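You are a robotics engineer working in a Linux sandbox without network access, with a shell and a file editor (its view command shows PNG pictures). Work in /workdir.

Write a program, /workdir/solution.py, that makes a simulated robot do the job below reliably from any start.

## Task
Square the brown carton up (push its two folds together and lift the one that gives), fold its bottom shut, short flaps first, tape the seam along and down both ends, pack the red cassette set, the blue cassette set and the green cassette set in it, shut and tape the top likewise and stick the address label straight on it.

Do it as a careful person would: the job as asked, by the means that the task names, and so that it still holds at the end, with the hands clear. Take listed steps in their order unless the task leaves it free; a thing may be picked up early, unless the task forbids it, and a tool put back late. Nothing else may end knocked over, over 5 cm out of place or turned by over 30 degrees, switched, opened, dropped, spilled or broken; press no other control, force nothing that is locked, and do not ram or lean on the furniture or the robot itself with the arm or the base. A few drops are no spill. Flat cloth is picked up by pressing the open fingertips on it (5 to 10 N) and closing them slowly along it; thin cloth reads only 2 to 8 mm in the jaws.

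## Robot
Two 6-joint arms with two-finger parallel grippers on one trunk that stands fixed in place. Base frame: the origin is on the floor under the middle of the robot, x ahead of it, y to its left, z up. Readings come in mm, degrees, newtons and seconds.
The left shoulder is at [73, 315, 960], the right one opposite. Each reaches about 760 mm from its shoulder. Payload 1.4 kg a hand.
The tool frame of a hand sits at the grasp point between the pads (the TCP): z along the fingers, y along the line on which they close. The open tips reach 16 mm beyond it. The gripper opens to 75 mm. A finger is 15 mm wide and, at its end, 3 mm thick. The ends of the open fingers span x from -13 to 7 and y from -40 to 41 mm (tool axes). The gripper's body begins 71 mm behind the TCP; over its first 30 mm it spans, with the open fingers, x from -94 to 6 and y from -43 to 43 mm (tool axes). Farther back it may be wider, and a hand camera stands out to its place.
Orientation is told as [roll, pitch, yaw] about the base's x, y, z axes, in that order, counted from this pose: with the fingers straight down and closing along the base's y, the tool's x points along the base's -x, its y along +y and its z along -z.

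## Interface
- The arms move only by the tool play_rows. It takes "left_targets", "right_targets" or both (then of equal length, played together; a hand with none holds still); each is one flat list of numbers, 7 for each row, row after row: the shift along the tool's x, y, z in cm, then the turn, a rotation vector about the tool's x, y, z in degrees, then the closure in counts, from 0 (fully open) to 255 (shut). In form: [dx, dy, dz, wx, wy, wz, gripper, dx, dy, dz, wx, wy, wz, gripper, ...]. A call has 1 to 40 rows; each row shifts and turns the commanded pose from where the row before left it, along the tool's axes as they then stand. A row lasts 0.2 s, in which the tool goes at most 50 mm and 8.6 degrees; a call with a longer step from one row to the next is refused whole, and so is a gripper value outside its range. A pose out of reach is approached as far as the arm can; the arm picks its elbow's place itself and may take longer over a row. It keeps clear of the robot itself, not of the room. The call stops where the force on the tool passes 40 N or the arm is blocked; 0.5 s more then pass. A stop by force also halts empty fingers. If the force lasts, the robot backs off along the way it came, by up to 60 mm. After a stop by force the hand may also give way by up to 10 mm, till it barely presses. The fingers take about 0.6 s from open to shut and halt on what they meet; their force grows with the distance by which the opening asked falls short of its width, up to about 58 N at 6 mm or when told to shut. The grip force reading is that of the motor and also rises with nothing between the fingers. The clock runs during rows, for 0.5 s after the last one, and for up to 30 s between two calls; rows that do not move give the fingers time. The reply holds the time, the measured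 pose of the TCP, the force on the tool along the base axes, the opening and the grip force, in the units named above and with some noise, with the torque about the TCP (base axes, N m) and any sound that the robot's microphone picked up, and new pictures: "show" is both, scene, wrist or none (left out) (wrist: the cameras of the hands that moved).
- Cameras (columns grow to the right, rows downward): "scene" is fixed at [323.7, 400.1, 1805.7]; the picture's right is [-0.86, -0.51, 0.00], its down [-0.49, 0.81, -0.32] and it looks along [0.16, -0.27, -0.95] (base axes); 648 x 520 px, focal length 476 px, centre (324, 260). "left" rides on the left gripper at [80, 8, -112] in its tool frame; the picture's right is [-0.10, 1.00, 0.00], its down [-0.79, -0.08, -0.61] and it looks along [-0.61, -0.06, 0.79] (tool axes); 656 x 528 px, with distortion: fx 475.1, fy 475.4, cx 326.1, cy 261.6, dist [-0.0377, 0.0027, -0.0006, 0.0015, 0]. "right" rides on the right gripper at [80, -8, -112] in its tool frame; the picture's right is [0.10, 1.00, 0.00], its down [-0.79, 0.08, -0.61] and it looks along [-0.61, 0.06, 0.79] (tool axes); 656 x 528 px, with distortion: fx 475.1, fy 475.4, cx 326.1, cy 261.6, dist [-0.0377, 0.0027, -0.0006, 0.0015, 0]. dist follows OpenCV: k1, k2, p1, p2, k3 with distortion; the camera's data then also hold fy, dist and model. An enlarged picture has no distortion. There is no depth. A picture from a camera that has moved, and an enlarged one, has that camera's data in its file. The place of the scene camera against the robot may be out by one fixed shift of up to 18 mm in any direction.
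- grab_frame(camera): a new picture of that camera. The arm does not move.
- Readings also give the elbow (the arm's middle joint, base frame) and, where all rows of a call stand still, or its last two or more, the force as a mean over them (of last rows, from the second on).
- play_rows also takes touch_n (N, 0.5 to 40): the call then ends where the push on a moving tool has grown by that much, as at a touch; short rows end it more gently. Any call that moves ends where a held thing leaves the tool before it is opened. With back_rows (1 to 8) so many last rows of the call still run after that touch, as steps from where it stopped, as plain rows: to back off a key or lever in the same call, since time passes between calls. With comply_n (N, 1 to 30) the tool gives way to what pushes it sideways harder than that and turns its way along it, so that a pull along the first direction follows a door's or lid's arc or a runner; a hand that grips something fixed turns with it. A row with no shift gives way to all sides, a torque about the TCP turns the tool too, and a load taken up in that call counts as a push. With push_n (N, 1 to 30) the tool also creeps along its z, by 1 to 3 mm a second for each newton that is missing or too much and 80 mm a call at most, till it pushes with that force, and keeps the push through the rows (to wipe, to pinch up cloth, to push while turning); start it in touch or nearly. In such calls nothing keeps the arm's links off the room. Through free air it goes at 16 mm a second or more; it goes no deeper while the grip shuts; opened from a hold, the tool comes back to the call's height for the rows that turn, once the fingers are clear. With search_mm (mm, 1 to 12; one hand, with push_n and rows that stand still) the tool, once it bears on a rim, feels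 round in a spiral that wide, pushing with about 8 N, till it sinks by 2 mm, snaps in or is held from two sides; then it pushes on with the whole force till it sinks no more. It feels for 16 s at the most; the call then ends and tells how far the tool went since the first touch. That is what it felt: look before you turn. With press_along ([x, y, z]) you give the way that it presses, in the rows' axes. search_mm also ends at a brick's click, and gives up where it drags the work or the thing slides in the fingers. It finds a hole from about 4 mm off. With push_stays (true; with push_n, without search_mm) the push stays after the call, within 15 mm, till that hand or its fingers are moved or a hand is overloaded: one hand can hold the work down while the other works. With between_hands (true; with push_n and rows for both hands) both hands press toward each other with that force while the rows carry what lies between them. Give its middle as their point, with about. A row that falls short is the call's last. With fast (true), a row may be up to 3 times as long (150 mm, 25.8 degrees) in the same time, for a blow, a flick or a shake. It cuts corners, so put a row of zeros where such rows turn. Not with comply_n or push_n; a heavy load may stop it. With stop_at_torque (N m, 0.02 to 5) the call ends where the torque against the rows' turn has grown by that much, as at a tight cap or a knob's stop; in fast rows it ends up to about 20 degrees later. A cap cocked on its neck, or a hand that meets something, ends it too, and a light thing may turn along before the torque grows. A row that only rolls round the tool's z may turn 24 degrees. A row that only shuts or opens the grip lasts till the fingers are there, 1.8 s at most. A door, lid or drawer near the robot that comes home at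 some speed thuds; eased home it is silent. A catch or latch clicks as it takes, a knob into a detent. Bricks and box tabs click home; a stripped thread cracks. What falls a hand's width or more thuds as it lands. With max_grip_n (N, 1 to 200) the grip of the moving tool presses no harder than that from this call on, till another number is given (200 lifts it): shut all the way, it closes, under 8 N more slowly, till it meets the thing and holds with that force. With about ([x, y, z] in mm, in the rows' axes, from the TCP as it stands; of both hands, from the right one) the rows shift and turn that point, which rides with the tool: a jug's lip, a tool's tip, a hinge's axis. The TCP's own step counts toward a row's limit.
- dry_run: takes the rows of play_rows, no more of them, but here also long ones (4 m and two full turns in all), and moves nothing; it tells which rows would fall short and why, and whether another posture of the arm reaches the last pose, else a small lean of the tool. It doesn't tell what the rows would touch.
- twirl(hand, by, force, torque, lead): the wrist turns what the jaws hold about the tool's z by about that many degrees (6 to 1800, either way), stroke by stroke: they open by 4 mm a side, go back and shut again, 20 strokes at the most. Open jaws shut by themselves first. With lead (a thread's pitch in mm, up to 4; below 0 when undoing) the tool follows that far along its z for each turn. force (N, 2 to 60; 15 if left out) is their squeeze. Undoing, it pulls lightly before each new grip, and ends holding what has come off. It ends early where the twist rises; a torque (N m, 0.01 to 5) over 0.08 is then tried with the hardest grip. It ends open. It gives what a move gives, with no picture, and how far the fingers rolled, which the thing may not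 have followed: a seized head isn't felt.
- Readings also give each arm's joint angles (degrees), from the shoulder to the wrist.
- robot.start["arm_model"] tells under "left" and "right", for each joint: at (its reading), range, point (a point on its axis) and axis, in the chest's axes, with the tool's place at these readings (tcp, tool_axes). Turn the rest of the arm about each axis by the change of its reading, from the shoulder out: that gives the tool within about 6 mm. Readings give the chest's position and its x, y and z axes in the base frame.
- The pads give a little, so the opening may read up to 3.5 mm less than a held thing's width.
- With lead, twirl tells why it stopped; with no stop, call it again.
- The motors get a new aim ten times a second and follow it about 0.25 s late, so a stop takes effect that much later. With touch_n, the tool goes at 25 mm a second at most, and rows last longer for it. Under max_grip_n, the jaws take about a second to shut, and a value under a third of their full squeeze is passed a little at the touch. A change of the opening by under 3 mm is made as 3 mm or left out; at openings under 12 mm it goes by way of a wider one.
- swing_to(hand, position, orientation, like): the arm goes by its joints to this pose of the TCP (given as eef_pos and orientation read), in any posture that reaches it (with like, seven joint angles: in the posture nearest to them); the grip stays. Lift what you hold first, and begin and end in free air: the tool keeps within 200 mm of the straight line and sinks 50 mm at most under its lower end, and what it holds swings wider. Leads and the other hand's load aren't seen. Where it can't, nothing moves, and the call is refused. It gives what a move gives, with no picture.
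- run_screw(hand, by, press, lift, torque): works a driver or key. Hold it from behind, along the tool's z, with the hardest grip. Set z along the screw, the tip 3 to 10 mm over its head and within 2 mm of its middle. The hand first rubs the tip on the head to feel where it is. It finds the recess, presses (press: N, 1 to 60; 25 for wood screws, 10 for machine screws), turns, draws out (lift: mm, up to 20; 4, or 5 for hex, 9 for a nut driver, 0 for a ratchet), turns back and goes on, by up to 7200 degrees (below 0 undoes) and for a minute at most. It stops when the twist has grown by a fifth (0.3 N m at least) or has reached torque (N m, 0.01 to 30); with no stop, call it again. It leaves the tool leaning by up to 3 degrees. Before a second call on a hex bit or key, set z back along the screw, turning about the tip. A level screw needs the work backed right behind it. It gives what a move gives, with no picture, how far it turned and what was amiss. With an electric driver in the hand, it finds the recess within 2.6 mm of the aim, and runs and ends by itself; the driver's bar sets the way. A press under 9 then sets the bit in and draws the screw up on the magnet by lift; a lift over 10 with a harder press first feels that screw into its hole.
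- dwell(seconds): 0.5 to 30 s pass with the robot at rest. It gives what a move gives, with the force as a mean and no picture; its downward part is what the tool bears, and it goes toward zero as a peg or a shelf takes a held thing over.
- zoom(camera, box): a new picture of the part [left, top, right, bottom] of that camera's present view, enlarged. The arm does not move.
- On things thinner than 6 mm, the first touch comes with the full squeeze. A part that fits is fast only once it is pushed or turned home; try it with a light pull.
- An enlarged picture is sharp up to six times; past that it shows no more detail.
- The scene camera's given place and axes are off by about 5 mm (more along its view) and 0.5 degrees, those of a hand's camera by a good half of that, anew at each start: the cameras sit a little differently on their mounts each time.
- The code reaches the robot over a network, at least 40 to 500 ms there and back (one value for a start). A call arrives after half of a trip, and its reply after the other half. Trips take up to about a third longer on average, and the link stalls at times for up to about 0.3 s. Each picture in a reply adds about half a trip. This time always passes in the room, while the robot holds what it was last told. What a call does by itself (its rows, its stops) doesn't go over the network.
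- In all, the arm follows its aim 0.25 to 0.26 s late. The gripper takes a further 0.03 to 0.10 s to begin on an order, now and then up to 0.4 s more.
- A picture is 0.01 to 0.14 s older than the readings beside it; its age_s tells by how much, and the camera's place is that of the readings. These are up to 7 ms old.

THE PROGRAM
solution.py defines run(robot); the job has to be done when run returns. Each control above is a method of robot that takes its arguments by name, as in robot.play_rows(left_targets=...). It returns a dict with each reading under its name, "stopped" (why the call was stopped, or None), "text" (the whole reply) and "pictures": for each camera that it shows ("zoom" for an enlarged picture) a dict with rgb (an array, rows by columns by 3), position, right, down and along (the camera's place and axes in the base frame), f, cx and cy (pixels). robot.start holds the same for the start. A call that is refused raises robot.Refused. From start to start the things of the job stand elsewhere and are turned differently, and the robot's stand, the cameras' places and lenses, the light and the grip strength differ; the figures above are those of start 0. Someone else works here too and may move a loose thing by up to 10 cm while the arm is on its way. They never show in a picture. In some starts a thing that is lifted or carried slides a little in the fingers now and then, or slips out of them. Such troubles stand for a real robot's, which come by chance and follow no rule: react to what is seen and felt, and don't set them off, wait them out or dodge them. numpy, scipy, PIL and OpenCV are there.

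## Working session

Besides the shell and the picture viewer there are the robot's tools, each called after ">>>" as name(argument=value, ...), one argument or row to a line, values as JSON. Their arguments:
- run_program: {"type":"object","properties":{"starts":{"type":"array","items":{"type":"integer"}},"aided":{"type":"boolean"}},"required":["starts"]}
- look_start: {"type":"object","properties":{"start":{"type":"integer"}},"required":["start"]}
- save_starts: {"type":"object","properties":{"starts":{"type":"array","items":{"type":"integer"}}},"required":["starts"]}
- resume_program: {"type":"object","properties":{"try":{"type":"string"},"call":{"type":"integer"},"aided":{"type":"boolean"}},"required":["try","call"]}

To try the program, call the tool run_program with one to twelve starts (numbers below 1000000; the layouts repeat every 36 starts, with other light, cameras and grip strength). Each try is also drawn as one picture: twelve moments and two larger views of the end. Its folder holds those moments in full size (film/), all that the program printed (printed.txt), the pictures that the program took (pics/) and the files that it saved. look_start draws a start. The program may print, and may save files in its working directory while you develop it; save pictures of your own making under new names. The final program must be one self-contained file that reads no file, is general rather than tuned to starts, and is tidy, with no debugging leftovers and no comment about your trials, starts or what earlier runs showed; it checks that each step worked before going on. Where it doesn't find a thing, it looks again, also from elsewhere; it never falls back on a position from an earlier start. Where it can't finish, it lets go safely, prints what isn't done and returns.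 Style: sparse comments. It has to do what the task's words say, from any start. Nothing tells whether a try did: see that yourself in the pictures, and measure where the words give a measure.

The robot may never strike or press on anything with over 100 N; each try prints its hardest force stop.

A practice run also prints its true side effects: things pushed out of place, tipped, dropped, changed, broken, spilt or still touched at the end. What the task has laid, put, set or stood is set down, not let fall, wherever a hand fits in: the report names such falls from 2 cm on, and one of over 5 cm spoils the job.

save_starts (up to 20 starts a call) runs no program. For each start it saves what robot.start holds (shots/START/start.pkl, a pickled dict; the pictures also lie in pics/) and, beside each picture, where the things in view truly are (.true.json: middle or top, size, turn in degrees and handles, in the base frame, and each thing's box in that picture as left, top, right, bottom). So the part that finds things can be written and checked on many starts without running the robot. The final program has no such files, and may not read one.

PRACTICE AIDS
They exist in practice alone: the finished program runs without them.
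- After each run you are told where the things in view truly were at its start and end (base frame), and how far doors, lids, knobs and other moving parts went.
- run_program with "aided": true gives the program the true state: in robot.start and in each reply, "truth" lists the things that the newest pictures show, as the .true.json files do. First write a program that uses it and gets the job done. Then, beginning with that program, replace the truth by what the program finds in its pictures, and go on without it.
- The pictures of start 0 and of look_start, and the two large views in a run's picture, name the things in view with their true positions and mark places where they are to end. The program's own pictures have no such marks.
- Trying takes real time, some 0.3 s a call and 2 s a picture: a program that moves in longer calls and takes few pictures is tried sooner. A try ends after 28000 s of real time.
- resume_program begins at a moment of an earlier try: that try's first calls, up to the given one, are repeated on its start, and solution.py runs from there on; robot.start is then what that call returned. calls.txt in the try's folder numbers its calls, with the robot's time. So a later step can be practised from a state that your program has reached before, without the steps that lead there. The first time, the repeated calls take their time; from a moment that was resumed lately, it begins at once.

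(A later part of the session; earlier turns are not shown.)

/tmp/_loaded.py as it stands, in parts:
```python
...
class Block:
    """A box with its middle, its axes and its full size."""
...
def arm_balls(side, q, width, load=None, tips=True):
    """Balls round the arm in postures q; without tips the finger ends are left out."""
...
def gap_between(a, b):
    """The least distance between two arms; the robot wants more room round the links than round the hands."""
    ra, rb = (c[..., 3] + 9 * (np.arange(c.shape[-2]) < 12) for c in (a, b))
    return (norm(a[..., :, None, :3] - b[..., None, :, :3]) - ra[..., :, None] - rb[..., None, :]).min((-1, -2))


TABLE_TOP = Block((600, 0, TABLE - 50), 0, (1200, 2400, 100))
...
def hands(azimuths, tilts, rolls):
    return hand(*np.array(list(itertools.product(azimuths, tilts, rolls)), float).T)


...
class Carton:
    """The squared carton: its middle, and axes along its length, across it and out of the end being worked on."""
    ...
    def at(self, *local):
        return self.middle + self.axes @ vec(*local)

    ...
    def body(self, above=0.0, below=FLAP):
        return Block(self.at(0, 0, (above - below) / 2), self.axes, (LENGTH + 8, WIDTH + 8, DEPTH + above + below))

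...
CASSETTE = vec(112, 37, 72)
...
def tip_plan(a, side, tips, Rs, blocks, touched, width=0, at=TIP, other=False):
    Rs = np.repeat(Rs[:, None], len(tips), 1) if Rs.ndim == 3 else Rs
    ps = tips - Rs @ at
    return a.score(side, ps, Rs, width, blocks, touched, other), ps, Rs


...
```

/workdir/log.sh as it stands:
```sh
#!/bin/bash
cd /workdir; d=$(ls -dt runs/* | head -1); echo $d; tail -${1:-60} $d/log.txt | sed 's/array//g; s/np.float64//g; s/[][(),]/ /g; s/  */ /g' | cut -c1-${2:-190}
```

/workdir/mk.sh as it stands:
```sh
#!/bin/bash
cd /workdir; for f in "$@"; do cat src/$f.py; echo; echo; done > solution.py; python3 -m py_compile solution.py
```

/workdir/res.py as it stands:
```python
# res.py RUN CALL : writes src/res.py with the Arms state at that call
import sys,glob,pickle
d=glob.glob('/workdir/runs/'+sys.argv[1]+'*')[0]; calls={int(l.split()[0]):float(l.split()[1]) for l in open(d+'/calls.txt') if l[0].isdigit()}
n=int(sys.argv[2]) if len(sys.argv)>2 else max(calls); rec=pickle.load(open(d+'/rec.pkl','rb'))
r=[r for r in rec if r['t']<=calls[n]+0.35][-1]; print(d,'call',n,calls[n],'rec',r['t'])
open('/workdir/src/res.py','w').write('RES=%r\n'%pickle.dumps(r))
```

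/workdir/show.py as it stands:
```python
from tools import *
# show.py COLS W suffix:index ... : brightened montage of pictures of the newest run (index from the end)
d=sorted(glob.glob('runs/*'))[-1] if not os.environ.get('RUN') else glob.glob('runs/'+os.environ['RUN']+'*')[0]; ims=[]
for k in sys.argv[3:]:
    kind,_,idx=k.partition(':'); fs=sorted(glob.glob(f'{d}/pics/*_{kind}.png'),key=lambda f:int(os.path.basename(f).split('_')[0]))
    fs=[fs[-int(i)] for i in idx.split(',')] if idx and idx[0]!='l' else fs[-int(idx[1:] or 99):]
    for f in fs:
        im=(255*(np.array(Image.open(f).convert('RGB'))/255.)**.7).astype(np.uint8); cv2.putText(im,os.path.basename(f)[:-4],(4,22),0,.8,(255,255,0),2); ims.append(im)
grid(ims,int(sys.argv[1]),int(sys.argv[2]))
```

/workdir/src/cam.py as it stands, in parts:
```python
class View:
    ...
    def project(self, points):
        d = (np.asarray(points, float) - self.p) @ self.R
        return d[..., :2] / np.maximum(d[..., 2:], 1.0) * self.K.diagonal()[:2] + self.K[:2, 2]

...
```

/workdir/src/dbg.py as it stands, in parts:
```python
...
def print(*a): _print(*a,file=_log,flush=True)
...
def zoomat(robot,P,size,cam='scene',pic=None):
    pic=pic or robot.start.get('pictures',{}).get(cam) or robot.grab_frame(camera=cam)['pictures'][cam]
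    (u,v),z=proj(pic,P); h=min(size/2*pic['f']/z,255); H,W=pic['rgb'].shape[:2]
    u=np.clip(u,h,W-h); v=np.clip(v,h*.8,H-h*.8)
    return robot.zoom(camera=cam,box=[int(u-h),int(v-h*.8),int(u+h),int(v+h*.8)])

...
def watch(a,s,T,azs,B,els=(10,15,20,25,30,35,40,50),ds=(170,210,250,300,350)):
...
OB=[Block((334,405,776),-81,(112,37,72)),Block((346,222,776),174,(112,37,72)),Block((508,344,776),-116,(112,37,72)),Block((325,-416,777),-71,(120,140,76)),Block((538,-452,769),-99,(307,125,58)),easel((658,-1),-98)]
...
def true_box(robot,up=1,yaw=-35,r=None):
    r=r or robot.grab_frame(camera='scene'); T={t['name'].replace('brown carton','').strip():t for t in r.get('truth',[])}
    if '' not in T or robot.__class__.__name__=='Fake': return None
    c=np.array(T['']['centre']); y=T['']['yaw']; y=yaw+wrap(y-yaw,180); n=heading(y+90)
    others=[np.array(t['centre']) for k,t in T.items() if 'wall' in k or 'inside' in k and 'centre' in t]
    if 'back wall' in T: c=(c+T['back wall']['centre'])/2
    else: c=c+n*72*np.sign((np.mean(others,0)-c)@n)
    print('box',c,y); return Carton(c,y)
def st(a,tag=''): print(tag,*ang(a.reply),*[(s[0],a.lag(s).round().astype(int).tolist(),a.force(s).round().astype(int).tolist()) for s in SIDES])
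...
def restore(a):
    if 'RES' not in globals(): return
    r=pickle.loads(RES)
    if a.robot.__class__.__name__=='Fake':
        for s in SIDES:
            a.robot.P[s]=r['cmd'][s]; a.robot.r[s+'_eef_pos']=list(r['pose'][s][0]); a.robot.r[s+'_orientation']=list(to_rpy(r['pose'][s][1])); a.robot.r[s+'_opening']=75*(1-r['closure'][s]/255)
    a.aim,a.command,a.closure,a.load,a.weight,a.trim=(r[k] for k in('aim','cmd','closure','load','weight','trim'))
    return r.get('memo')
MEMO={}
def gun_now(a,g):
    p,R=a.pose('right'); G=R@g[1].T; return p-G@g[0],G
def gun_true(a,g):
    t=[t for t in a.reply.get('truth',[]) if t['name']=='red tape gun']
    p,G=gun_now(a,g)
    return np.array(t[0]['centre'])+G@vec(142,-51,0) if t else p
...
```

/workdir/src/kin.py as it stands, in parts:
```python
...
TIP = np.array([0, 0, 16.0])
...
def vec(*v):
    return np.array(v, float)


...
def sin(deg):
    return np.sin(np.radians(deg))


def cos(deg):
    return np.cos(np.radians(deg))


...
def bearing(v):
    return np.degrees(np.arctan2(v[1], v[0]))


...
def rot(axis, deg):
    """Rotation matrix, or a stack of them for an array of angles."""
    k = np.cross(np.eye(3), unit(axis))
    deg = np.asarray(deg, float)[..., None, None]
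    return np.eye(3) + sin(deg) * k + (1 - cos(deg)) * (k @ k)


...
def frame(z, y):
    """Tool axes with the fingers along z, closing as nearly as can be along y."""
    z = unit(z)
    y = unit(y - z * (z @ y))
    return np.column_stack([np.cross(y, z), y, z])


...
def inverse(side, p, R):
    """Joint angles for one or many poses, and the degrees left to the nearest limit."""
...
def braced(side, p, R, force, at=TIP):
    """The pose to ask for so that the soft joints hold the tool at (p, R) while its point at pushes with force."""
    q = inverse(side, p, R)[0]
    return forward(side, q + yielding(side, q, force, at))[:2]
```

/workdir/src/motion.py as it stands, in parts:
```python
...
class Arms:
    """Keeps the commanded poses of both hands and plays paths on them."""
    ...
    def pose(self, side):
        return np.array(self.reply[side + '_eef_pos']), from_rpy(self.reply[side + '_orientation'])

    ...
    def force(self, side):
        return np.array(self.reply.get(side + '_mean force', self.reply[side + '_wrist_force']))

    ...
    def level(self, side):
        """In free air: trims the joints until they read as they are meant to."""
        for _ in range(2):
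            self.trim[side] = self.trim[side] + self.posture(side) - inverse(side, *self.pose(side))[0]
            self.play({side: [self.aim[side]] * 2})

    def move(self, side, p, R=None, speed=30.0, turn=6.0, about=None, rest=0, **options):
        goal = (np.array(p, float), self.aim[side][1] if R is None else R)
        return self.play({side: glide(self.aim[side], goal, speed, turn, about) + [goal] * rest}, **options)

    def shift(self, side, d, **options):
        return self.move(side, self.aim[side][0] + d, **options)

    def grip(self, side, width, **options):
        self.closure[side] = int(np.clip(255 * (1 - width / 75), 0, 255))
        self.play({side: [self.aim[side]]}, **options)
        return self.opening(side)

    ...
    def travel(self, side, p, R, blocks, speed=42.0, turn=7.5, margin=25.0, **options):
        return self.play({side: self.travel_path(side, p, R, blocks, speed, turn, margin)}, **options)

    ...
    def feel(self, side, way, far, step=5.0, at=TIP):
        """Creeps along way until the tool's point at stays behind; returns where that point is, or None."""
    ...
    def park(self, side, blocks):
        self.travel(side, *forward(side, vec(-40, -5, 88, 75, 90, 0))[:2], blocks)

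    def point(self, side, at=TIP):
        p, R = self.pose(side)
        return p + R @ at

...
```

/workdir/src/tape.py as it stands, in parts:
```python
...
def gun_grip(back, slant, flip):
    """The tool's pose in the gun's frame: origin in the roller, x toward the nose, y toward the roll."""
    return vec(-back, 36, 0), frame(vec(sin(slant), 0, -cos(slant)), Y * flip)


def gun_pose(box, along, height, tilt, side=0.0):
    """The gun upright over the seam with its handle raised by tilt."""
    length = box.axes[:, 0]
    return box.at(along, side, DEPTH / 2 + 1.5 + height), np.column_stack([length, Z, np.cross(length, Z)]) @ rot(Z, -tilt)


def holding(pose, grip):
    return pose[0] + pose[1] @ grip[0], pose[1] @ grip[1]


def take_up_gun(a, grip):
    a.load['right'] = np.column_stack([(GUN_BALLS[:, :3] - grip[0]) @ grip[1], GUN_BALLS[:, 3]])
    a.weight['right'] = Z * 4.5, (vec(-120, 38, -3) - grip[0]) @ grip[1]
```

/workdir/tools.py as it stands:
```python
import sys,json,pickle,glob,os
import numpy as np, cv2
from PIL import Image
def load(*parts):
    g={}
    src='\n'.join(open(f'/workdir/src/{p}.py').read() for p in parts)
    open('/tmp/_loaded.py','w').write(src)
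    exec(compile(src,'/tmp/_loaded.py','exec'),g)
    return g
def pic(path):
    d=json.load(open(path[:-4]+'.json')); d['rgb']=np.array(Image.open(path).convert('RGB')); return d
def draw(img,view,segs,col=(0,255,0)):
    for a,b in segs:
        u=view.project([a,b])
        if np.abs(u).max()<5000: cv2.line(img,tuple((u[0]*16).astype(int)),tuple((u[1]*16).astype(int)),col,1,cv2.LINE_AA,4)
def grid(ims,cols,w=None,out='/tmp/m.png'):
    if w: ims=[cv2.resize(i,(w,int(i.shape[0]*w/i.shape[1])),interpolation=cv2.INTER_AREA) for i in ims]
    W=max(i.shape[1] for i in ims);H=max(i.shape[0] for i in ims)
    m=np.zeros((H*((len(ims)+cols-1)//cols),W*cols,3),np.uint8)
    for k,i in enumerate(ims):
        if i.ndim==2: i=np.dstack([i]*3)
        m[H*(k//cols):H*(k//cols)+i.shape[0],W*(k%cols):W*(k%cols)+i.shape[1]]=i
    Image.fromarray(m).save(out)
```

View /tmp/m.png

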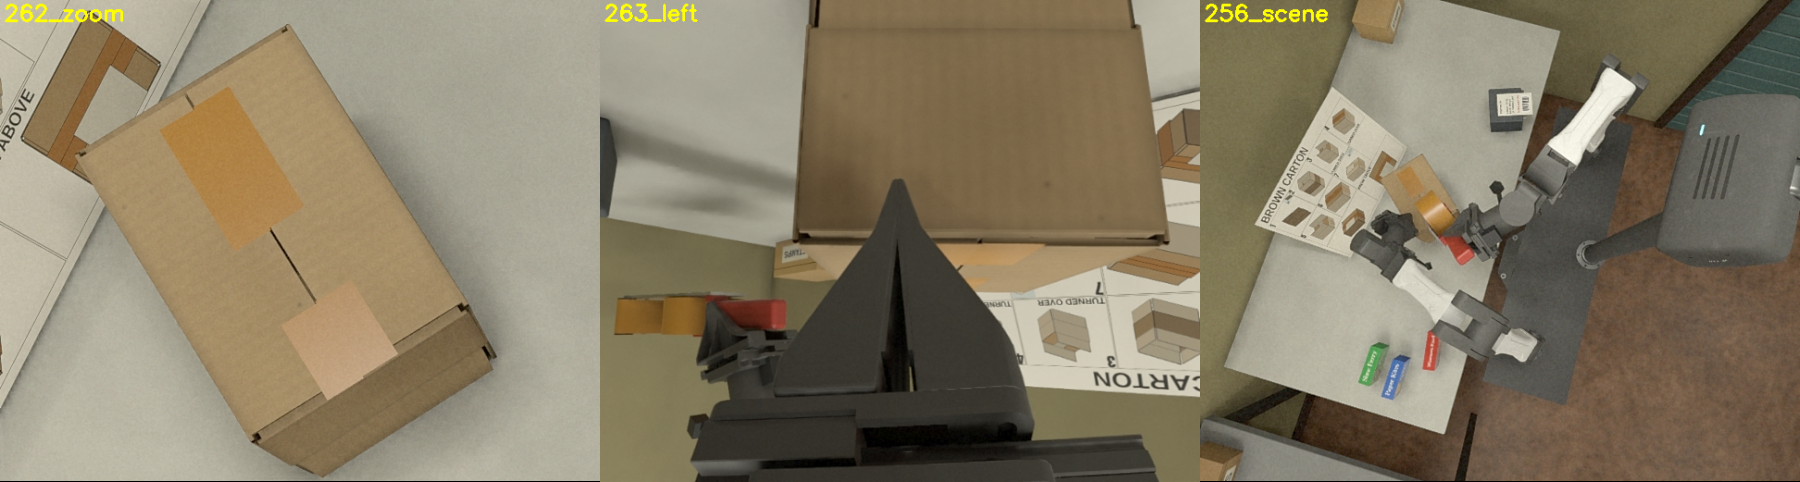

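```bash
cd /workdir; cat > top.py <<'E'
import sys
from tools import *
# top.py FILE x y z yaw : rectified view of the box top (1 px = 0.33 mm), grid every 20 mm
G=load('kin','cam'); V=G['View'](pic(sys.argv[1])); c=np.array(sys.argv[2:5],float); R=G['rot'](G['Z'],float(sys.argv[5]))
u,v=np.meshgrid(np.arange(-140,140,1/3),np.arange(90,-90,-1/3)); P=c+u[...,None]*R[:,0]+v[...,None]*R[:,1]; m=V.project(P).astype(np.float32)
im=cv2.remap(V.rgb,m[...,0],m[...,1],cv2.INTER_LINEAR)
for x in range(-140,141,20): cv2.line(im,((x+140)*3,0),((x+140)*3,15),(255,255,0)); cv2.putText(im,str(x),((x+140)*3+2,28),0,.4,(255,255,0))
Image.fromarray(im).save('/tmp/m.png')
E
python3 top.py runs/049_start13/pics/262_zoom.png 488 -26 909 -41; grep "^     W" runs/049_start13/log.txt | cut -c1-100 | uniq -c
```

```text
      1      W 90.4 Bb:90 Fb:90 Lb:90 Rb:90 [([431.0, -82.0, 859.0], -38.0, 90)] []
     16      W 90.4 Bb:90 Fb:90 Lb:90 Rb:90 Bt:2 [([441.0, -80.0, 859.0], -41.0, 90)] []
```

View /tmp/m.png

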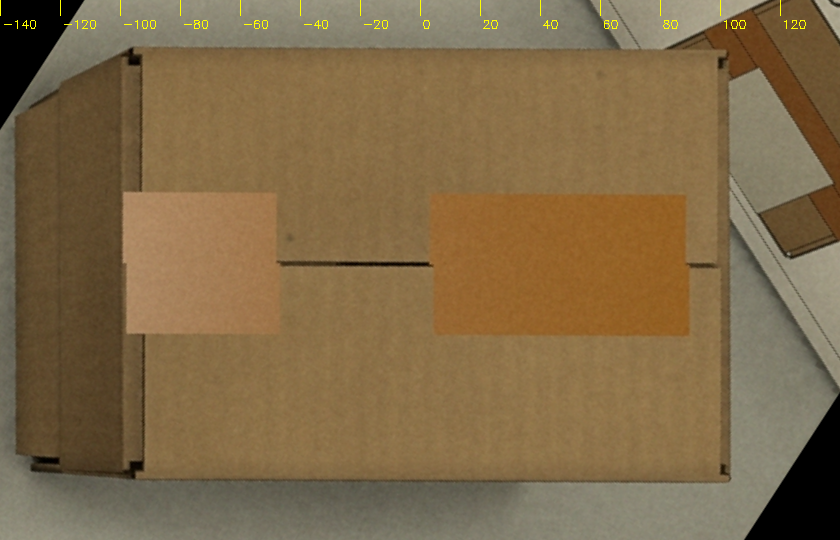

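```bash
cd /workdir; tail -12 runs/049_start13/calls.txt | head -8; python3 - <<'E'
import pickle
for r in pickle.load(open('/workdir/runs/049_start13/rec.pkl','rb'))[-8:]: print(r['t'],r['moved'],r['aim']['right'][0].round())
E
```

```text
205 368.9 s play_rows
206 370.6 s play_rows
207 371.9 s play_rows
208 374.2 s play_rows
209 376.4 s play_rows
210 377.7 s play_rows
211 381.9 s play_rows
212 385.4 s play_rows
370.6 ['right'] [ 329.   73. 1037.]
371.9 ['right'] [ 343.   62. 1034.]
374.2 ['right'] [ 309.   99. 1064.]
376.4 ['right'] [ 309.   99. 1174.]
377.7 ['left'] [ 309.   99. 1174.]
381.9 ['right'] [ 529. -414.  919.]
385.4 ['left'] [ 529. -414.  919.]
389.4 ['left'] [ 529. -414.  919.]
```

```bash
cd /workdir; python3 res.py 049 208; cat >> src/dbg.py <<'E'
def heard(a): return ' '.join(l for l in a.reply['text'].split('\n') if l.startswith('heard'))
def g1(a,box,g,tag=''):
    p,G=gun_now(a,g); L=box.axes.T@G; loc=lambda p:((p-box.middle)@box.axes-vec(0,0,49.5)).round().astype(int).tolist()
    print(tag,'true',loc(gun_true(a,g)),'t',round(float(np.degrees(np.arctan2(-L[2,0],L[0,0])))),'F',(a.force('right')+Z*4.3)@box.axes,heard(a),a.reply['stopped'] or '')
E
cat > src/x6.py <<'E'
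def run(robot):
    a=Arms(robot); memo=restore(a); MEMO.update(memo)
    B=[OB[0],Block((419,514,776),90,CASSETTE),Block((496,496,776),90,CASSETTE)]+[OB[3],OB[5]]+[TABLE_TOP]
    box=Carton((488,-26,859),-41)
    length, across = box.axes[:, 0], box.axes[:, 1]
    g=gun_grip(178,18,-1); at=-g[0]@g[1]
    def go(k,f=0,learn=True,**o):
        p,R=holding(gun_pose(box,*k),g)
        a.move('right',*braced('right',p+MEMO['off'],R,-Z*f,at),about=at,show='scene',**o); g1(a,box,g,(k,f))
        if learn: MEMO['off']=0.5*MEMO['off']+0.5*(gun_now(a,g)[0]-gun_true(a,g))
    go((90,70,60,-42)); go((90,30,60,-42)); go((90,25,60,-42)); a.level('right')
    x=90
    for f in(2,3,4,5,6,7,9):
        go((x,12,60,-42),f,speed=5); x-=24; go((x,12,60,-42),f,speed=6)
    go((x,40,60,-42),speed=10); go((x,70,60,-42)); go((x-40,70,60,-42)); go((x-40,130,60,-42)); zoomat(robot,box.at(0,0,48),330)
    go((90,70,60,0)); go((90,30,60,0)); x=90
    for gap_ in(10,20,30,0):
        go((x,12,60,0),9,speed=6); x-=25; go((x,12,60,0),9,speed=6)
        go((x,18,60,0),0,speed=8); x-=gap_; go((x,18,60,0),0,speed=8)
    for t in(75,90,100): go((x,18,t,0),turn=4)
    go((x,40,60,0)); go((x,80,60,0)); go((x-40,130,60,0)); zoomat(robot,box.at(0,0,48),330)
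E
./mk.sh kin space motion box steps shut tape dbg res x6 && python3 fake.py 13
```

```text
/workdir/runs/049_start13 call 208 374.2 rec 374.2
```

```bash
cd /workdir; python3 res.py 049 209; ./mk.sh kin space motion box steps shut tape dbg res x6 && python3 fake.py 13
```

```text
/workdir/runs/049_start13 call 209 376.4 rec 376.4
```

>>> resume_program(
  try="049_start13",
  call=209,
  aided=true,
)

```text
start 13: the program ran to its end; ended at 454 s after 49 calls; force stops 0; side effects: post carton back bottom is still touched; post gun is still touched; picture: runs/050_start13/film.png
truly, at the start (base frame, mm): brown carton middle [487.0, 71.0, 742.0], turned -88.0 degrees; cassette set middle [334.0, 405.0, 776.0], turned -81.0 degrees; brown carton inside top [444.0, 70.0, 813.0], turned -88.0 degrees; cassette set middle [346.0, 212.0, 776.0], turned 174.0 degrees; cassette set middle [508.0, 344.0, 776.0], turned -116.0 degrees; address label middle [305.0, -424.0, 815.0], turned -71.0 degrees; brown carton back bottom flap middle [408.0, -72.0, 751.0], turned to 0.0 degrees (shut 90.0, open 0.0); brown carton front bottom flap middle [403.0, 68.0, 742.0], turned to 0.0 degrees (shut 90.0, open 0.0); brown carton left bottom flap middle [406.0, 98.0, 748.0], turned to 0.0 degrees (shut 90.0, open 0.0); brown carton back wall middle [492.0, -68.0, 751.0], turned to 178.0 degrees (shut 90.0, open 0.0); brown carton left wall middle [485.0, 102.0, 748.0], turned to 2.0 degrees (shut 90.0, open 0.0); brown carton back top flap middle [576.0, -65.0, 751.0], turned to 0.0 degrees (shut 90.0, open 0.0); brown carton front top flap middle [570.0, 75.0, 742.0], turned to 0.0 degrees (shut 90.0, open 0.0); brown carton left top flap middle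 [565.0, 105.0, 748.0], turned to 0.0 degrees (shut 90.0, open 0.0); label feeder middle [330.0, -416.0, 777.0], turned -71.0 degrees
truly, at the end (base frame, mm): brown carton middle [441.0, -80.0, 859.0], turned -41.0 degrees; cassette set middle [334.0, 405.0, 776.0], turned -81.0 degrees; brown carton inside top [488.0, -26.0, 901.0], turned -41.0 degrees; cassette set middle [419.0, 514.0, 776.0], turned -90.0 degrees; cassette set middle [496.0, 496.0, 776.0], turned -91.0 degrees; address label middle [305.0, -424.0, 815.0], turned -71.0 degrees; brown carton back bottom flap middle [511.0, 2.0, 907.0], turned to 90.3 degrees (shut 90.0, open 0.0); brown carton left bottom flap middle [439.0, 18.0, 903.0], turned to 89.9 degrees (shut 90.0, open 0.0); red tape gun middle [388.0, 65.0, 1194.0], turned -44.0 degrees; brown carton back wall middle [535.0, 29.0, 859.0], turned to 89.5 degrees (shut 90.0, open 0.0); brown carton front bottom flap middle [465.0, -53.0, 907.0], turned to 90.3 degrees (shut 90.0, open 0.0); brown carton right bottom flap middle [537.0, -70.0, 903.0], turned to 89.9 degrees (shut 90.0, open 0.0); brown carton right wall middle [565.0, -93.0, 859.0], turned to 90.5 degrees (shut 90.0, open 0.0); leaflet middle [754.0, -14.0, 873.0], turned -98.0 degrees
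truly, parts that move: brown carton back bottom flap turns from 90 (shut) to 0 (open) degrees: 0 at the start, 0 to 90.3 on the way, 90.3 at the end; brown carton front bottom flap turns from 90 (shut) to 0 (open) degrees: 0 at the start, 0 to 90.3 on the way, 90.3 at the end; brown carton left bottom flap turns from 90 (shut) to 0 (open) degrees: 0 at the start, 0 to 90 on the way, 89.9 at the end; brown carton back wall turns from 90 (shut) to 0 (open) degrees: 178 at the start, 89.5 to 178 on the way, 89.5 at the end; brown carton left wall turns from 90 (shut) to 0 (open) degrees: 2 at the start, 2 to 90.5 on the way, 90.5 at the end; brown carton back top flap turns from 90 (shut) to 0 (open) degrees: 0 at the start, 0 to 0 on the way, 0 at the end; brown carton front top flap turns from 90 (shut) to 0 (open) degrees: 0 at the start, 0 to 0 on the way, 0 at the end; brown carton left top flap turns from 90 (shut) to 0 (open) degrees: 0 at the start, 0 to 0 on the way, 0 at the end
```

```bash
cd /workdir; ./log.sh 60 100; python3 show.py 2 700 zoom:2,1
```

```text
runs/050_start13
 90 70 60 -42 0 true 93 -41 77 t 60 F -0.6 -0.4 -0.9 heard: snap 
 90 30 60 -42 0 true 88 -43 29 t 61 F 0.8 1.6 1.1 
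 90 25 60 -42 0 true 86 -43 25 t 61 F 0.2 1. 0.9 
 90 12 60 -42 2 true 90 -46 12 t 60 F 0.4 0.2 3.9 
 66 12 60 -42 2 true 71 -45 12 t 59 F -0.2 -0.3 0.2 
 66 12 60 -42 3 true 70 -46 12 t 59 F -0.2 -1.9 1.1 
 42 12 60 -42 3 true 48 -46 12 t 59 F 1.4 1.3 3.5 
 42 12 60 -42 4 true 48 -47 12 t 59 F 0.5 0.6 3. 
 18 12 60 -42 4 true 24 -47 12 t 59 F 1.2 1.7 4.3 
 18 12 60 -42 5 true 23 -48 11 t 59 F 0.1 -0.2 3.2 
 -6 12 60 -42 5 true 0 -47 12 t 59 F 0.8 2.8 4.3 
 -6 12 60 -42 6 true -1 -48 11 t 59 F 0.3 0.1 7.2 
 -30 12 60 -42 6 true -21 -49 12 t 59 F 1. 0.7 5.6 
 -30 12 60 -42 7 true -22 -50 11 t 59 F 0.3 -0.3 8. 
 -54 12 60 -42 7 true -45 -51 11 t 59 F 0.5 -0.4 4.8 
 -54 12 60 -42 9 true -45 -51 11 t 59 F 0.3 -0.4 8.3 
 -78 12 60 -42 9 true -65 -52 10 t 58 F 0.3 -0.4 6.7 
 -78 40 60 -42 0 true -81 -41 38 t 60 F -0.3 0.4 -0.9 
 -78 70 60 -42 0 true -81 -37 73 t 60 F -0.7 -1.9 -0.9 
 -118 70 60 -42 0 true -118 -38 74 t 60 F 0.7 -2. -1.8 
 -118 130 60 -42 0 true -118 -38 133 t 60 F 0.2 -1.3 -1.6 
 90 70 60 0 0 true 88 0 66 t 60 F -1. -1.9 -0.4 
 90 30 60 0 0 true 88 0 26 t 60 F 0.4 2.4 1.2 
 90 12 60 0 9 true 87 -5 12 t 60 F -1.1 -0.1 9.2 heard: rip 
 65 12 60 0 9 true 75 -7 12 t 59 F 1.7 1.5 8.7 heard: rip 
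 65 18 60 0 0 true 67 -3 12 t 59 F -0.8 0.8 -0.6 
 55 18 60 0 0 true 58 0 16 t 59 F 0.5 0.7 0.3 
 55 12 60 0 9 true 54 -5 11 t 60 F 0.3 0.6 9.3 heard: rip 
 30 12 60 0 9 true 40 -7 12 t 59 F 1.6 1.2 9.1 heard: rip 
 30 18 60 0 0 true 31 0 18 t 59 F -0.2 0.6 0.5 
 10 18 60 0 0 true 13 1 17 t 60 F 0.4 2.4 1. 
 10 12 60 0 9 true 9 -6 11 t 60 F 0.4 -0. 10.5 heard: rip 
 -15 12 60 0 9 true -5 -8 11 t 59 F -0.1 1.1 8.4 
 -15 18 60 0 0 true -13 -1 16 t 60 F 0.5 0. -0.2 
 -45 18 60 0 0 true -45 1 19 t 60 F -0.8 -1.6 -1.1 
 -45 12 60 0 9 true -46 -7 11 t 60 F -0.9 -0.6 9.7 
 -70 12 60 0 9 true -58 -10 11 t 59 F 1.2 -1.1 7. 
 -70 18 60 0 0 true -68 -1 16 t 60 F 0.1 -0. -0.1 
 -70 18 60 0 0 true -69 1 19 t 60 F 1.1 -1.3 -0.9 
 -70 18 75 0 0 true -67 3 21 t 74 F -0.7 -1.7 -1.3 
 -70 18 90 0 0 true -67 3 19 t 89 F -0.7 -2.4 -0.2 
 -70 18 100 0 0 true -66 0 16 t 99 F -0.4 -2.4 -0.4 
 -70 40 60 0 0 true -70 -1 41 t 60 F -0.2 2.6 1.6 
 -70 80 60 0 0 true -70 2 85 t 60 F 0.3 -2.4 -1.8 heard: snap 
 -110 130 60 0 0 true -108 5 137 t 60 F 0.6 -2. -2.2 
```

View /tmp/m.png

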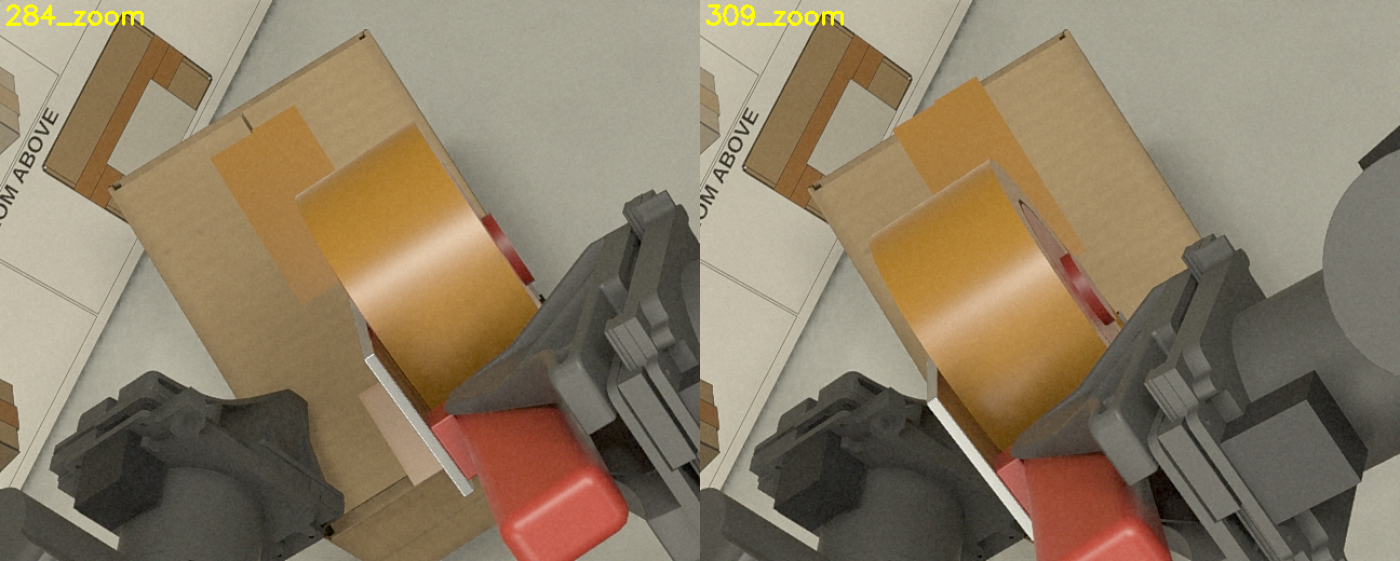

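```bash
cd /workdir
python3 - <<'E'
s=open('src/dbg.py').read()
s=s.replace("""    p,G=gun_now(a,g)
    return np.array(t[0]['centre'])+G@vec(142,-51,0) if t else p""","""    p,G=gun_now(a,g)
    if not t: return p
    d=t[0]['tilt']-np.degrees(np.arccos(G[2,2])); G=rot(np.cross(Z,G[:,2]),d)@G; MEMO['gt']=t[0]['tilt'],round(d,1)
    return np.array(t[0]['centre'])+G@vec(142,-51,0)""")
s=s.replace("""'F',(a.force('right')+Z*4.3)@box.axes,heard(a)""","""MEMO.get('gt'),'off',((p-gun_true(a,g))@box.axes).round().astype(int).tolist(),'F',(a.force('right')+Z*4.3)@box.axes,heard(a)""")
s=s.replace("""    print('box',c,y); return""","""    if 'inside' in T: c[:2]=T['inside']['top'][:2]
    print('box',c,y); return""")
open('src/dbg.py','w').write(s)
E
cat > src/x6.py <<'E'
def run(robot):
    a=Arms(robot); B=[OB[0],Block((419,514,776),90,CASSETTE),Block((496,496,776),90,CASSETTE)]+[OB[3],OB[5]]+[TABLE_TOP]
    box=Carton((478,-28.5,859),-37)
    length, across = box.axes[:, 0], box.axes[:, 1]
    g=gun_grip(178,18,-1)
    HL=frame(length*sin(35)-Z*cos(35),across)
    gun=(vec(538,-452,919)+rot(Z,-99)@vec(142,-51,0),rot(Z,-99))
    if robot.__class__.__name__=='Fake':
        a.travel('left',box.at(-20,0,52)-HL@TIP,HL,B)
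        a.travel('right',*holding(gun,g),B); a.reply['right_opening']=22
    a.aim['right']=a.command['right']=holding(gun,g)
    a.closure['left']=0; a.closure['right']=255
    a.shift('left',Z*5,speed=4)
    take_up_gun(a,g); at=-g[0]@g[1]; MEMO['off']=vec(-3,3,18)
    def hp(k,f=(0,0)):
        p,G=gun_pose(box,*k); p,R=holding((p,rot(box.axes[:,0],4)@G),g)
        return braced('right',p+MEMO['off'],R,box.axes[:,0]*f[0]+Z*f[1],at)
    def go(k,f=(0,0),**o):
        a.move('right',*hp(k,f),about=at,show='scene',**{'speed':8,'turn':4,**o}); g1(a,box,g,(k,f))
        MEMO['off']=0.4*MEMO['off']+0.6*(gun_now(a,g)[0]-gun_true(a,g))
    a.travel('right',*hp((135,40,80)),B+[box.body()]); a.level('right'); go((135,0,80)); go((130,-60,80),speed=15)
    go((116,-60,80),(-5,0))
    for h in(-40,-20,-4): go((116,h,80),(-5,1.3))
    robot.grab_frame(camera='left')
    go((119,-2,80)); go((117,16,78)); go((98,17,75)); go((98,12,75),(0,-6)); robot.grab_frame(camera='left'); go((75,12,72),(-1.5,-6))
    K=[(50,12,62),(20,12,55),(-10,12,50),(-40,12,45),(-70,12,40),(-100,12,35),(-120,15,35),(-116,-20,30),(-116,-60,30)]
    rb=arm_balls('right',inverse('right',*map(np.array,zip(*[hp(k) for k in K])))[0],22,a.load['right'])
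    Rs=hands(bearing(-across)+np.arange(-60,61,15),(20,30,40,50),range(-180,180,30)); best=None
    for x in(-20,20):
        tips=np.array([box.at(x,60,h) for h in(90,51)]); sc,ps,RR=tip_plan(a,'left',tips,Rs,B,[box.body()],0)
        top=np.flatnonzero(sc>8); lb=arm_balls('left',inverse('left',ps[top,1],Rs[top])[0],0)
        ap=np.array([gap_between(b,rb).min() for b in lb]); tot=np.minimum(sc[top],ap-3)-30*Rs[top,2,2]; i=tot.argmax(); print(x,tot[i],sc[top[i]],ap[i],Rs[top[i]][:,2],Rs[top[i]][:,0])
        if best is None or tot[i]>best[0]: best=tot[i],tips,Rs[top[i]]
    _,tips,R=best
    a.shift('left',Z*12,speed=4); a.shift('left',Z*30-length*40); box=true_box(robot) or box
    a.grip('left',0); a.travel('left',tips[0]-R@TIP,R,B+[box.body()]); a.level('left')
    a.move('left',tips[1]+Z*16-R@TIP); t=a.feel('left',-Z,30,step=4); print('touch',(t-box.middle)@box.axes); box=true_box(robot) or box
    R=a.pose('left')[1]
    for f in(6,14):
        a.move('left',*braced('left',t-R@TIP,R,-Z*f),speed=5); print(a.point('left')-t,a.force('left')); box=true_box(robot) or box
    for k in K[:6]: go(k,(-1.5,-6))
    box=true_box(robot) or box
    go((-102,16,35)); go((-121,15,35)); go((-121,-6,32)); go((-116,-6,32),(5,0))
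    for h in(-25,-45,-60,-75): go((-116,h,25),(5,-1.3))
    box=true_box(robot) or box
    go((-120,-70,25)); go((-118,-70,45)); go((-135,-30,45)); go((-135,40,55),speed=20); go((-135,90,55),speed=20)
    a.shift('left',Z*60+across*30)
    a.travel('right',*holding(gun,g),B+[box.body()]); a.park('left',B+[box.body()]); box=true_box(robot) or box
    zoomat(robot,box.at(0,0,30),350)
    watch(a,'left',box.at(-104,0,20),(-37,-60,-90),B+[box.body()],els=(20,30,40,50),ds=(250,300))
E
./mk.sh kin space motion box steps shut tape dbg x6 && PARK=1 python3 fake.py 13; grep -v true log.txt
```

```text
!!REACH call 48 right (np.float64(-0.11913988158140398), 18, array([ 513., -422.,  925.]), array([ -3.,  55.,  43.,  88., 111., -83.]))
-20 37.981333293569335 15.0 30.278660890489263 [-0.1 -0.6 -0.8] [-0.1 -0.8  0.6]
20 34.283628290596184 15.0 28.014045011730303 [ 0.1 -0.8 -0.6] [-0.4 -0.6  0.7]
touch [-20.  60.  47.]
[ -0.7   8.2 -14.4] [ 0.5 -0.5 -0.2]
[ -2.2  20.3 -32.6] [ 0.5 -0.5 -0.2]
watch (-37, 20, 250, 8)
```

```bash
cd /workdir; sed -i "s/a.travel('right',\*holding(gun,g),B+\[box.body()\]); a.park/a.travel('right',holding(gun,g)[0]-Z*50,holding(gun,g)[1],B+[box.body()]); a.park/" src/x6.py; ./mk.sh kin space motion box steps shut tape dbg x6 && PARK=1 python3 fake.py 13
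```

```text
(no output)
```

>>> resume_program(
  try="045_start13",
  call=164,
  aided=true,
)

```text
start 13: the program ran to its end; ended at 402 s after 61 calls; force stops 0; side effects: post gun is still touched; picture: runs/051_start13/film.png
truly, at the start (base frame, mm): brown carton middle [487.0, 71.0, 742.0], turned -88.0 degrees; cassette set middle [334.0, 405.0, 776.0], turned -81.0 degrees; brown carton inside top [444.0, 70.0, 813.0], turned -88.0 degrees; cassette set middle [346.0, 212.0, 776.0], turned 174.0 degrees; cassette set middle [508.0, 344.0, 776.0], turned -116.0 degrees; address label middle [305.0, -424.0, 815.0], turned -71.0 degrees; brown carton back bottom flap middle [408.0, -72.0, 751.0], turned to 0.0 degrees (shut 90.0, open 0.0); brown carton front bottom flap middle [403.0, 68.0, 742.0], turned to 0.0 degrees (shut 90.0, open 0.0); brown carton left bottom flap middle [406.0, 98.0, 748.0], turned to 0.0 degrees (shut 90.0, open 0.0); brown carton back wall middle [492.0, -68.0, 751.0], turned to 178.0 degrees (shut 90.0, open 0.0); brown carton left wall middle [485.0, 102.0, 748.0], turned to 2.0 degrees (shut 90.0, open 0.0); brown carton back top flap middle [576.0, -65.0, 751.0], turned to 0.0 degrees (shut 90.0, open 0.0); brown carton front top flap middle [570.0, 75.0, 742.0], turned to 0.0 degrees (shut 90.0, open 0.0); brown carton left top flap middle [565.0, 105.0, 748.0], turned to 0.0 degrees (shut 90.0, open 0.0); label feeder middle [330.0, -416.0, 777.0], turned -71.0 degrees
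truly, at the end (base frame, mm): brown carton middle [435.0, -73.0, 859.0], turned -36.0 degrees; cassette set middle [334.0, 405.0, 776.0], turned -81.0 degrees; brown carton inside top [478.0, -15.0, 901.0], turned -36.0 degrees; cassette set middle [419.0, 514.0, 776.0], turned -90.0 degrees; cassette set middle [496.0, 496.0, 776.0], turned -91.0 degrees; address label middle [305.0, -424.0, 815.0], turned -71.0 degrees; red tape gun middle [542.0, -461.0, 872.0], turned -98.0 degrees; brown carton left wall middle [395.0, 46.0, 859.0], turned to 90.4 degrees (shut 90.0, open 0.0); brown carton left bottom flap middle [424.0, 25.0, 903.0], turned to 90.0 degrees (shut 90.0, open 0.0); brown carton left top flap middle [395.0, 46.0, 779.0], turned to 0.0 degrees (shut 90.0, open 0.0); brown carton front bottom flap middle [456.0, -44.0, 907.0], turned to 90.3 degrees (shut 90.0, open 0.0); brown carton back bottom flap middle [498.0, 15.0, 907.0], turned to 89.8 degrees (shut 90.0, open 0.0); label feeder middle [330.0, -416.0, 777.0], turned -71.0 degrees; brown carton back wall middle [519.0, 44.0, 859.0], turned to 89.6 degrees (shut 90.0, open 0.0); brown carton front top flap middle [436.0, -73.0, 775.0], turned to 0.2 degrees (shut 90.0, open 0.0); brown carton right bottom flap middle [531.0, -54.0, 903.0], turned to 90.0 degrees (shut 90.0, open 0.0)
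truly, parts that move: brown carton back bottom flap turns from 90 (shut) to 0 (open) degrees: 0 at the start, 0 to 89.9 on the way, 89.8 at the end; brown carton front bottom flap turns from 90 (shut) to 0 (open) degrees: 0 at the start, 0 to 90.3 on the way, 90.3 at the end; brown carton left bottom flap turns from 90 (shut) to 0 (open) degrees: 0 at the start, 0 to 90 on the way, 90 at the end; brown carton back wall turns from 90 (shut) to 0 (open) degrees: 178 at the start, 89.6 to 178 on the way, 89.6 at the end; brown carton left wall turns from 90 (shut) to 0 (open) degrees: 2 at the start, 2 to 90.4 on the way, 90.4 at the end; brown carton back top flap turns from 90 (shut) to 0 (open) degrees: 0 at the start, 0 to 0 on the way, 0 at the end; brown carton front top flap turns from 90 (shut) to 0 (open) degrees: 0 at the start, 0 to 0.2 on the way, 0.2 at the end; brown carton left top flap turns from 90 (shut) to 0 (open) degrees: 0 at the start, 0 to 0 on the way, 0 at the end
```

```bash
cd /workdir; ./log.sh 60 120; python3 show.py 3 600 zoom:1 left:3,1
```

```text
runs/051_start13
 135 0 80 0 0 true 134 -5 1 t 80 92 -2.0 off -6 5 19 F 1.5 1.3 0.9 
 130 -60 80 0 0 true 130 -3 -54 t 80 93 -1.3 off -6 4 18 F 0.5 -0.8 1.2 
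 116 -60 80 -5 0 true 119 -2 -59 t 80 93 -1.4 off -10 6 19 F 3.9 -1.4 -0.2 
 116 -40 80 -5 1.3 true 119 1 -37 t 79 93 -2.0 off -10 6 20 F 4.3 -0.8 -1.2 heard: rip 
 116 -20 80 -5 1.3 true 119 1 -17 t 79 93 -2.0 off -10 7 20 F 4.7 0.6 -1.1 heard: rip 
 116 -4 80 -5 1.3 true 111 9 6 t 80 94 -2.0 off -10 5 19 F 5. 1.9 4.2 heard: rip 
 119 -2 80 0 0 true 115 7 5 t 80 94 -1.2 off -6 2 18 F -0.6 -1.4 0.1 
 117 16 78 0 0 true 115 2 17 t 78 93 -1.9 off -7 5 20 F 0.5 -0.8 -0.7 
 98 17 75 0 0 true 94 -3 16 t 76 92 -2.3 off -7 7 21 F 1.7 2. 0.8 
 98 12 75 0 -6 true 91 -5 12 t 76 92 -1.4 off -7 5 17 F 0.1 0.2 7.6 
 75 12 72 -1.5 -6 true 68 -2 12 t 73 92 -2.2 off -9 7 16 F 1.9 0.7 7.7 heard: rip 
-20 37.981333293569335 15.0 20.123055235826783 -0.1 -0.6 -0.8 -0.1 -0.8 0.6 
20 34.283628290596184 15.0 18.693201520061933 0.1 -0.8 -0.6 -0.4 -0.6 0.7 
touch -21.7 60. 55.4 
 -0.1 3.1 -2. 2.2 -1. 2.4 
 -0.2 5.3 -5.2 -0.9 -1.9 7.9 
 50 12 62 -1.5 -6 true 44 -2 12 t 63 92 -2.5 off -11 8 17 F 0.6 1.6 6.8 heard: rip 
 20 12 55 -1.5 -6 true 17 -2 12 t 56 92 -2.3 off -12 8 16 F -0.1 1.2 7.7 heard: rip 
 -10 12 50 -1.5 -6 true -15 -2 11 t 51 92 -2.3 off -12 8 16 F 0.3 1.4 6.3 heard: rip 
 -40 12 45 -1.5 -6 true -45 -6 9 t 46 91 -2.8 off -13 9 15 F 1. 1. 6.2 heard: rip 
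 -70 12 40 -1.5 -6 true -75 -3 9 t 42 91 -3.0 off -14 9 13 F 0.5 -2.2 4.7 heard: rip 
 -100 12 35 -1.5 -6 true -107 -3 7 t 37 91 -2.8 off -14 8 13 F 1.9 -1.1 4.3 heard: rip 
 -102 16 35 0 0 true -106 -1 14 t 37 92 -2.9 off -13 7 14 F 0.6 -0.5 0.6 
 -121 15 35 0 0 true -125 -3 15 t 37 92 -2.8 off -13 7 14 F 0.7 -1.7 0.3 
 -121 -6 32 0 0 true -126 1 -2 t 34 93 -2.5 off -12 7 13 F -0.6 0. 0.8 
 -116 -6 32 5 0 true -100 -15 6 t 30 91 -2.8 off -11 7 12 F -1.2 1.1 1.5 
 -116 -25 25 5 -1.3 true -89 -21 4 t 20 90 -2.7 off -13 4 9 F -0.1 1.1 6.1 
 -116 -45 25 5 -1.3 true -85 -22 2 t 16 90 -2.7 off -11 4 7 F -1.1 0.8 10.6 
 -116 -60 25 5 -1.3 true -82 -23 -1 t 14 90 -2.7 off -10 4 5 F -2.1 0.4 13.2 
 -116 -75 25 5 -1.3 true -79 -23 -3 t 11 89 -3.5 off -10 4 3 F -2.8 -0.3 15.7 
 -120 -70 25 0 0 true -82 -19 -4 t 13 90 -3.7 off -14 5 4 F 1.4 -0.6 14.2 
 -118 -70 45 0 0 true -76 3 1 t 34 96 -4.1 off -14 11 8 F 0.3 -1.5 14. heard: rip 
 -135 -30 45 0 0 true -112 3 4 t 40 94 -3.9 off -15 11 10 F 1.1 -0.4 7.4 heard: rip 
 -135 40 55 0 0 true -141 0 33 t 56 92 -3.1 off -11 11 18 F 0.5 0.1 -0.5 
 -135 90 55 0 0 true -136 0 84 t 56 92 -3.2 off -13 12 23 F 0.6 -1.2 -2. 
watch -37 20 250 8 
```

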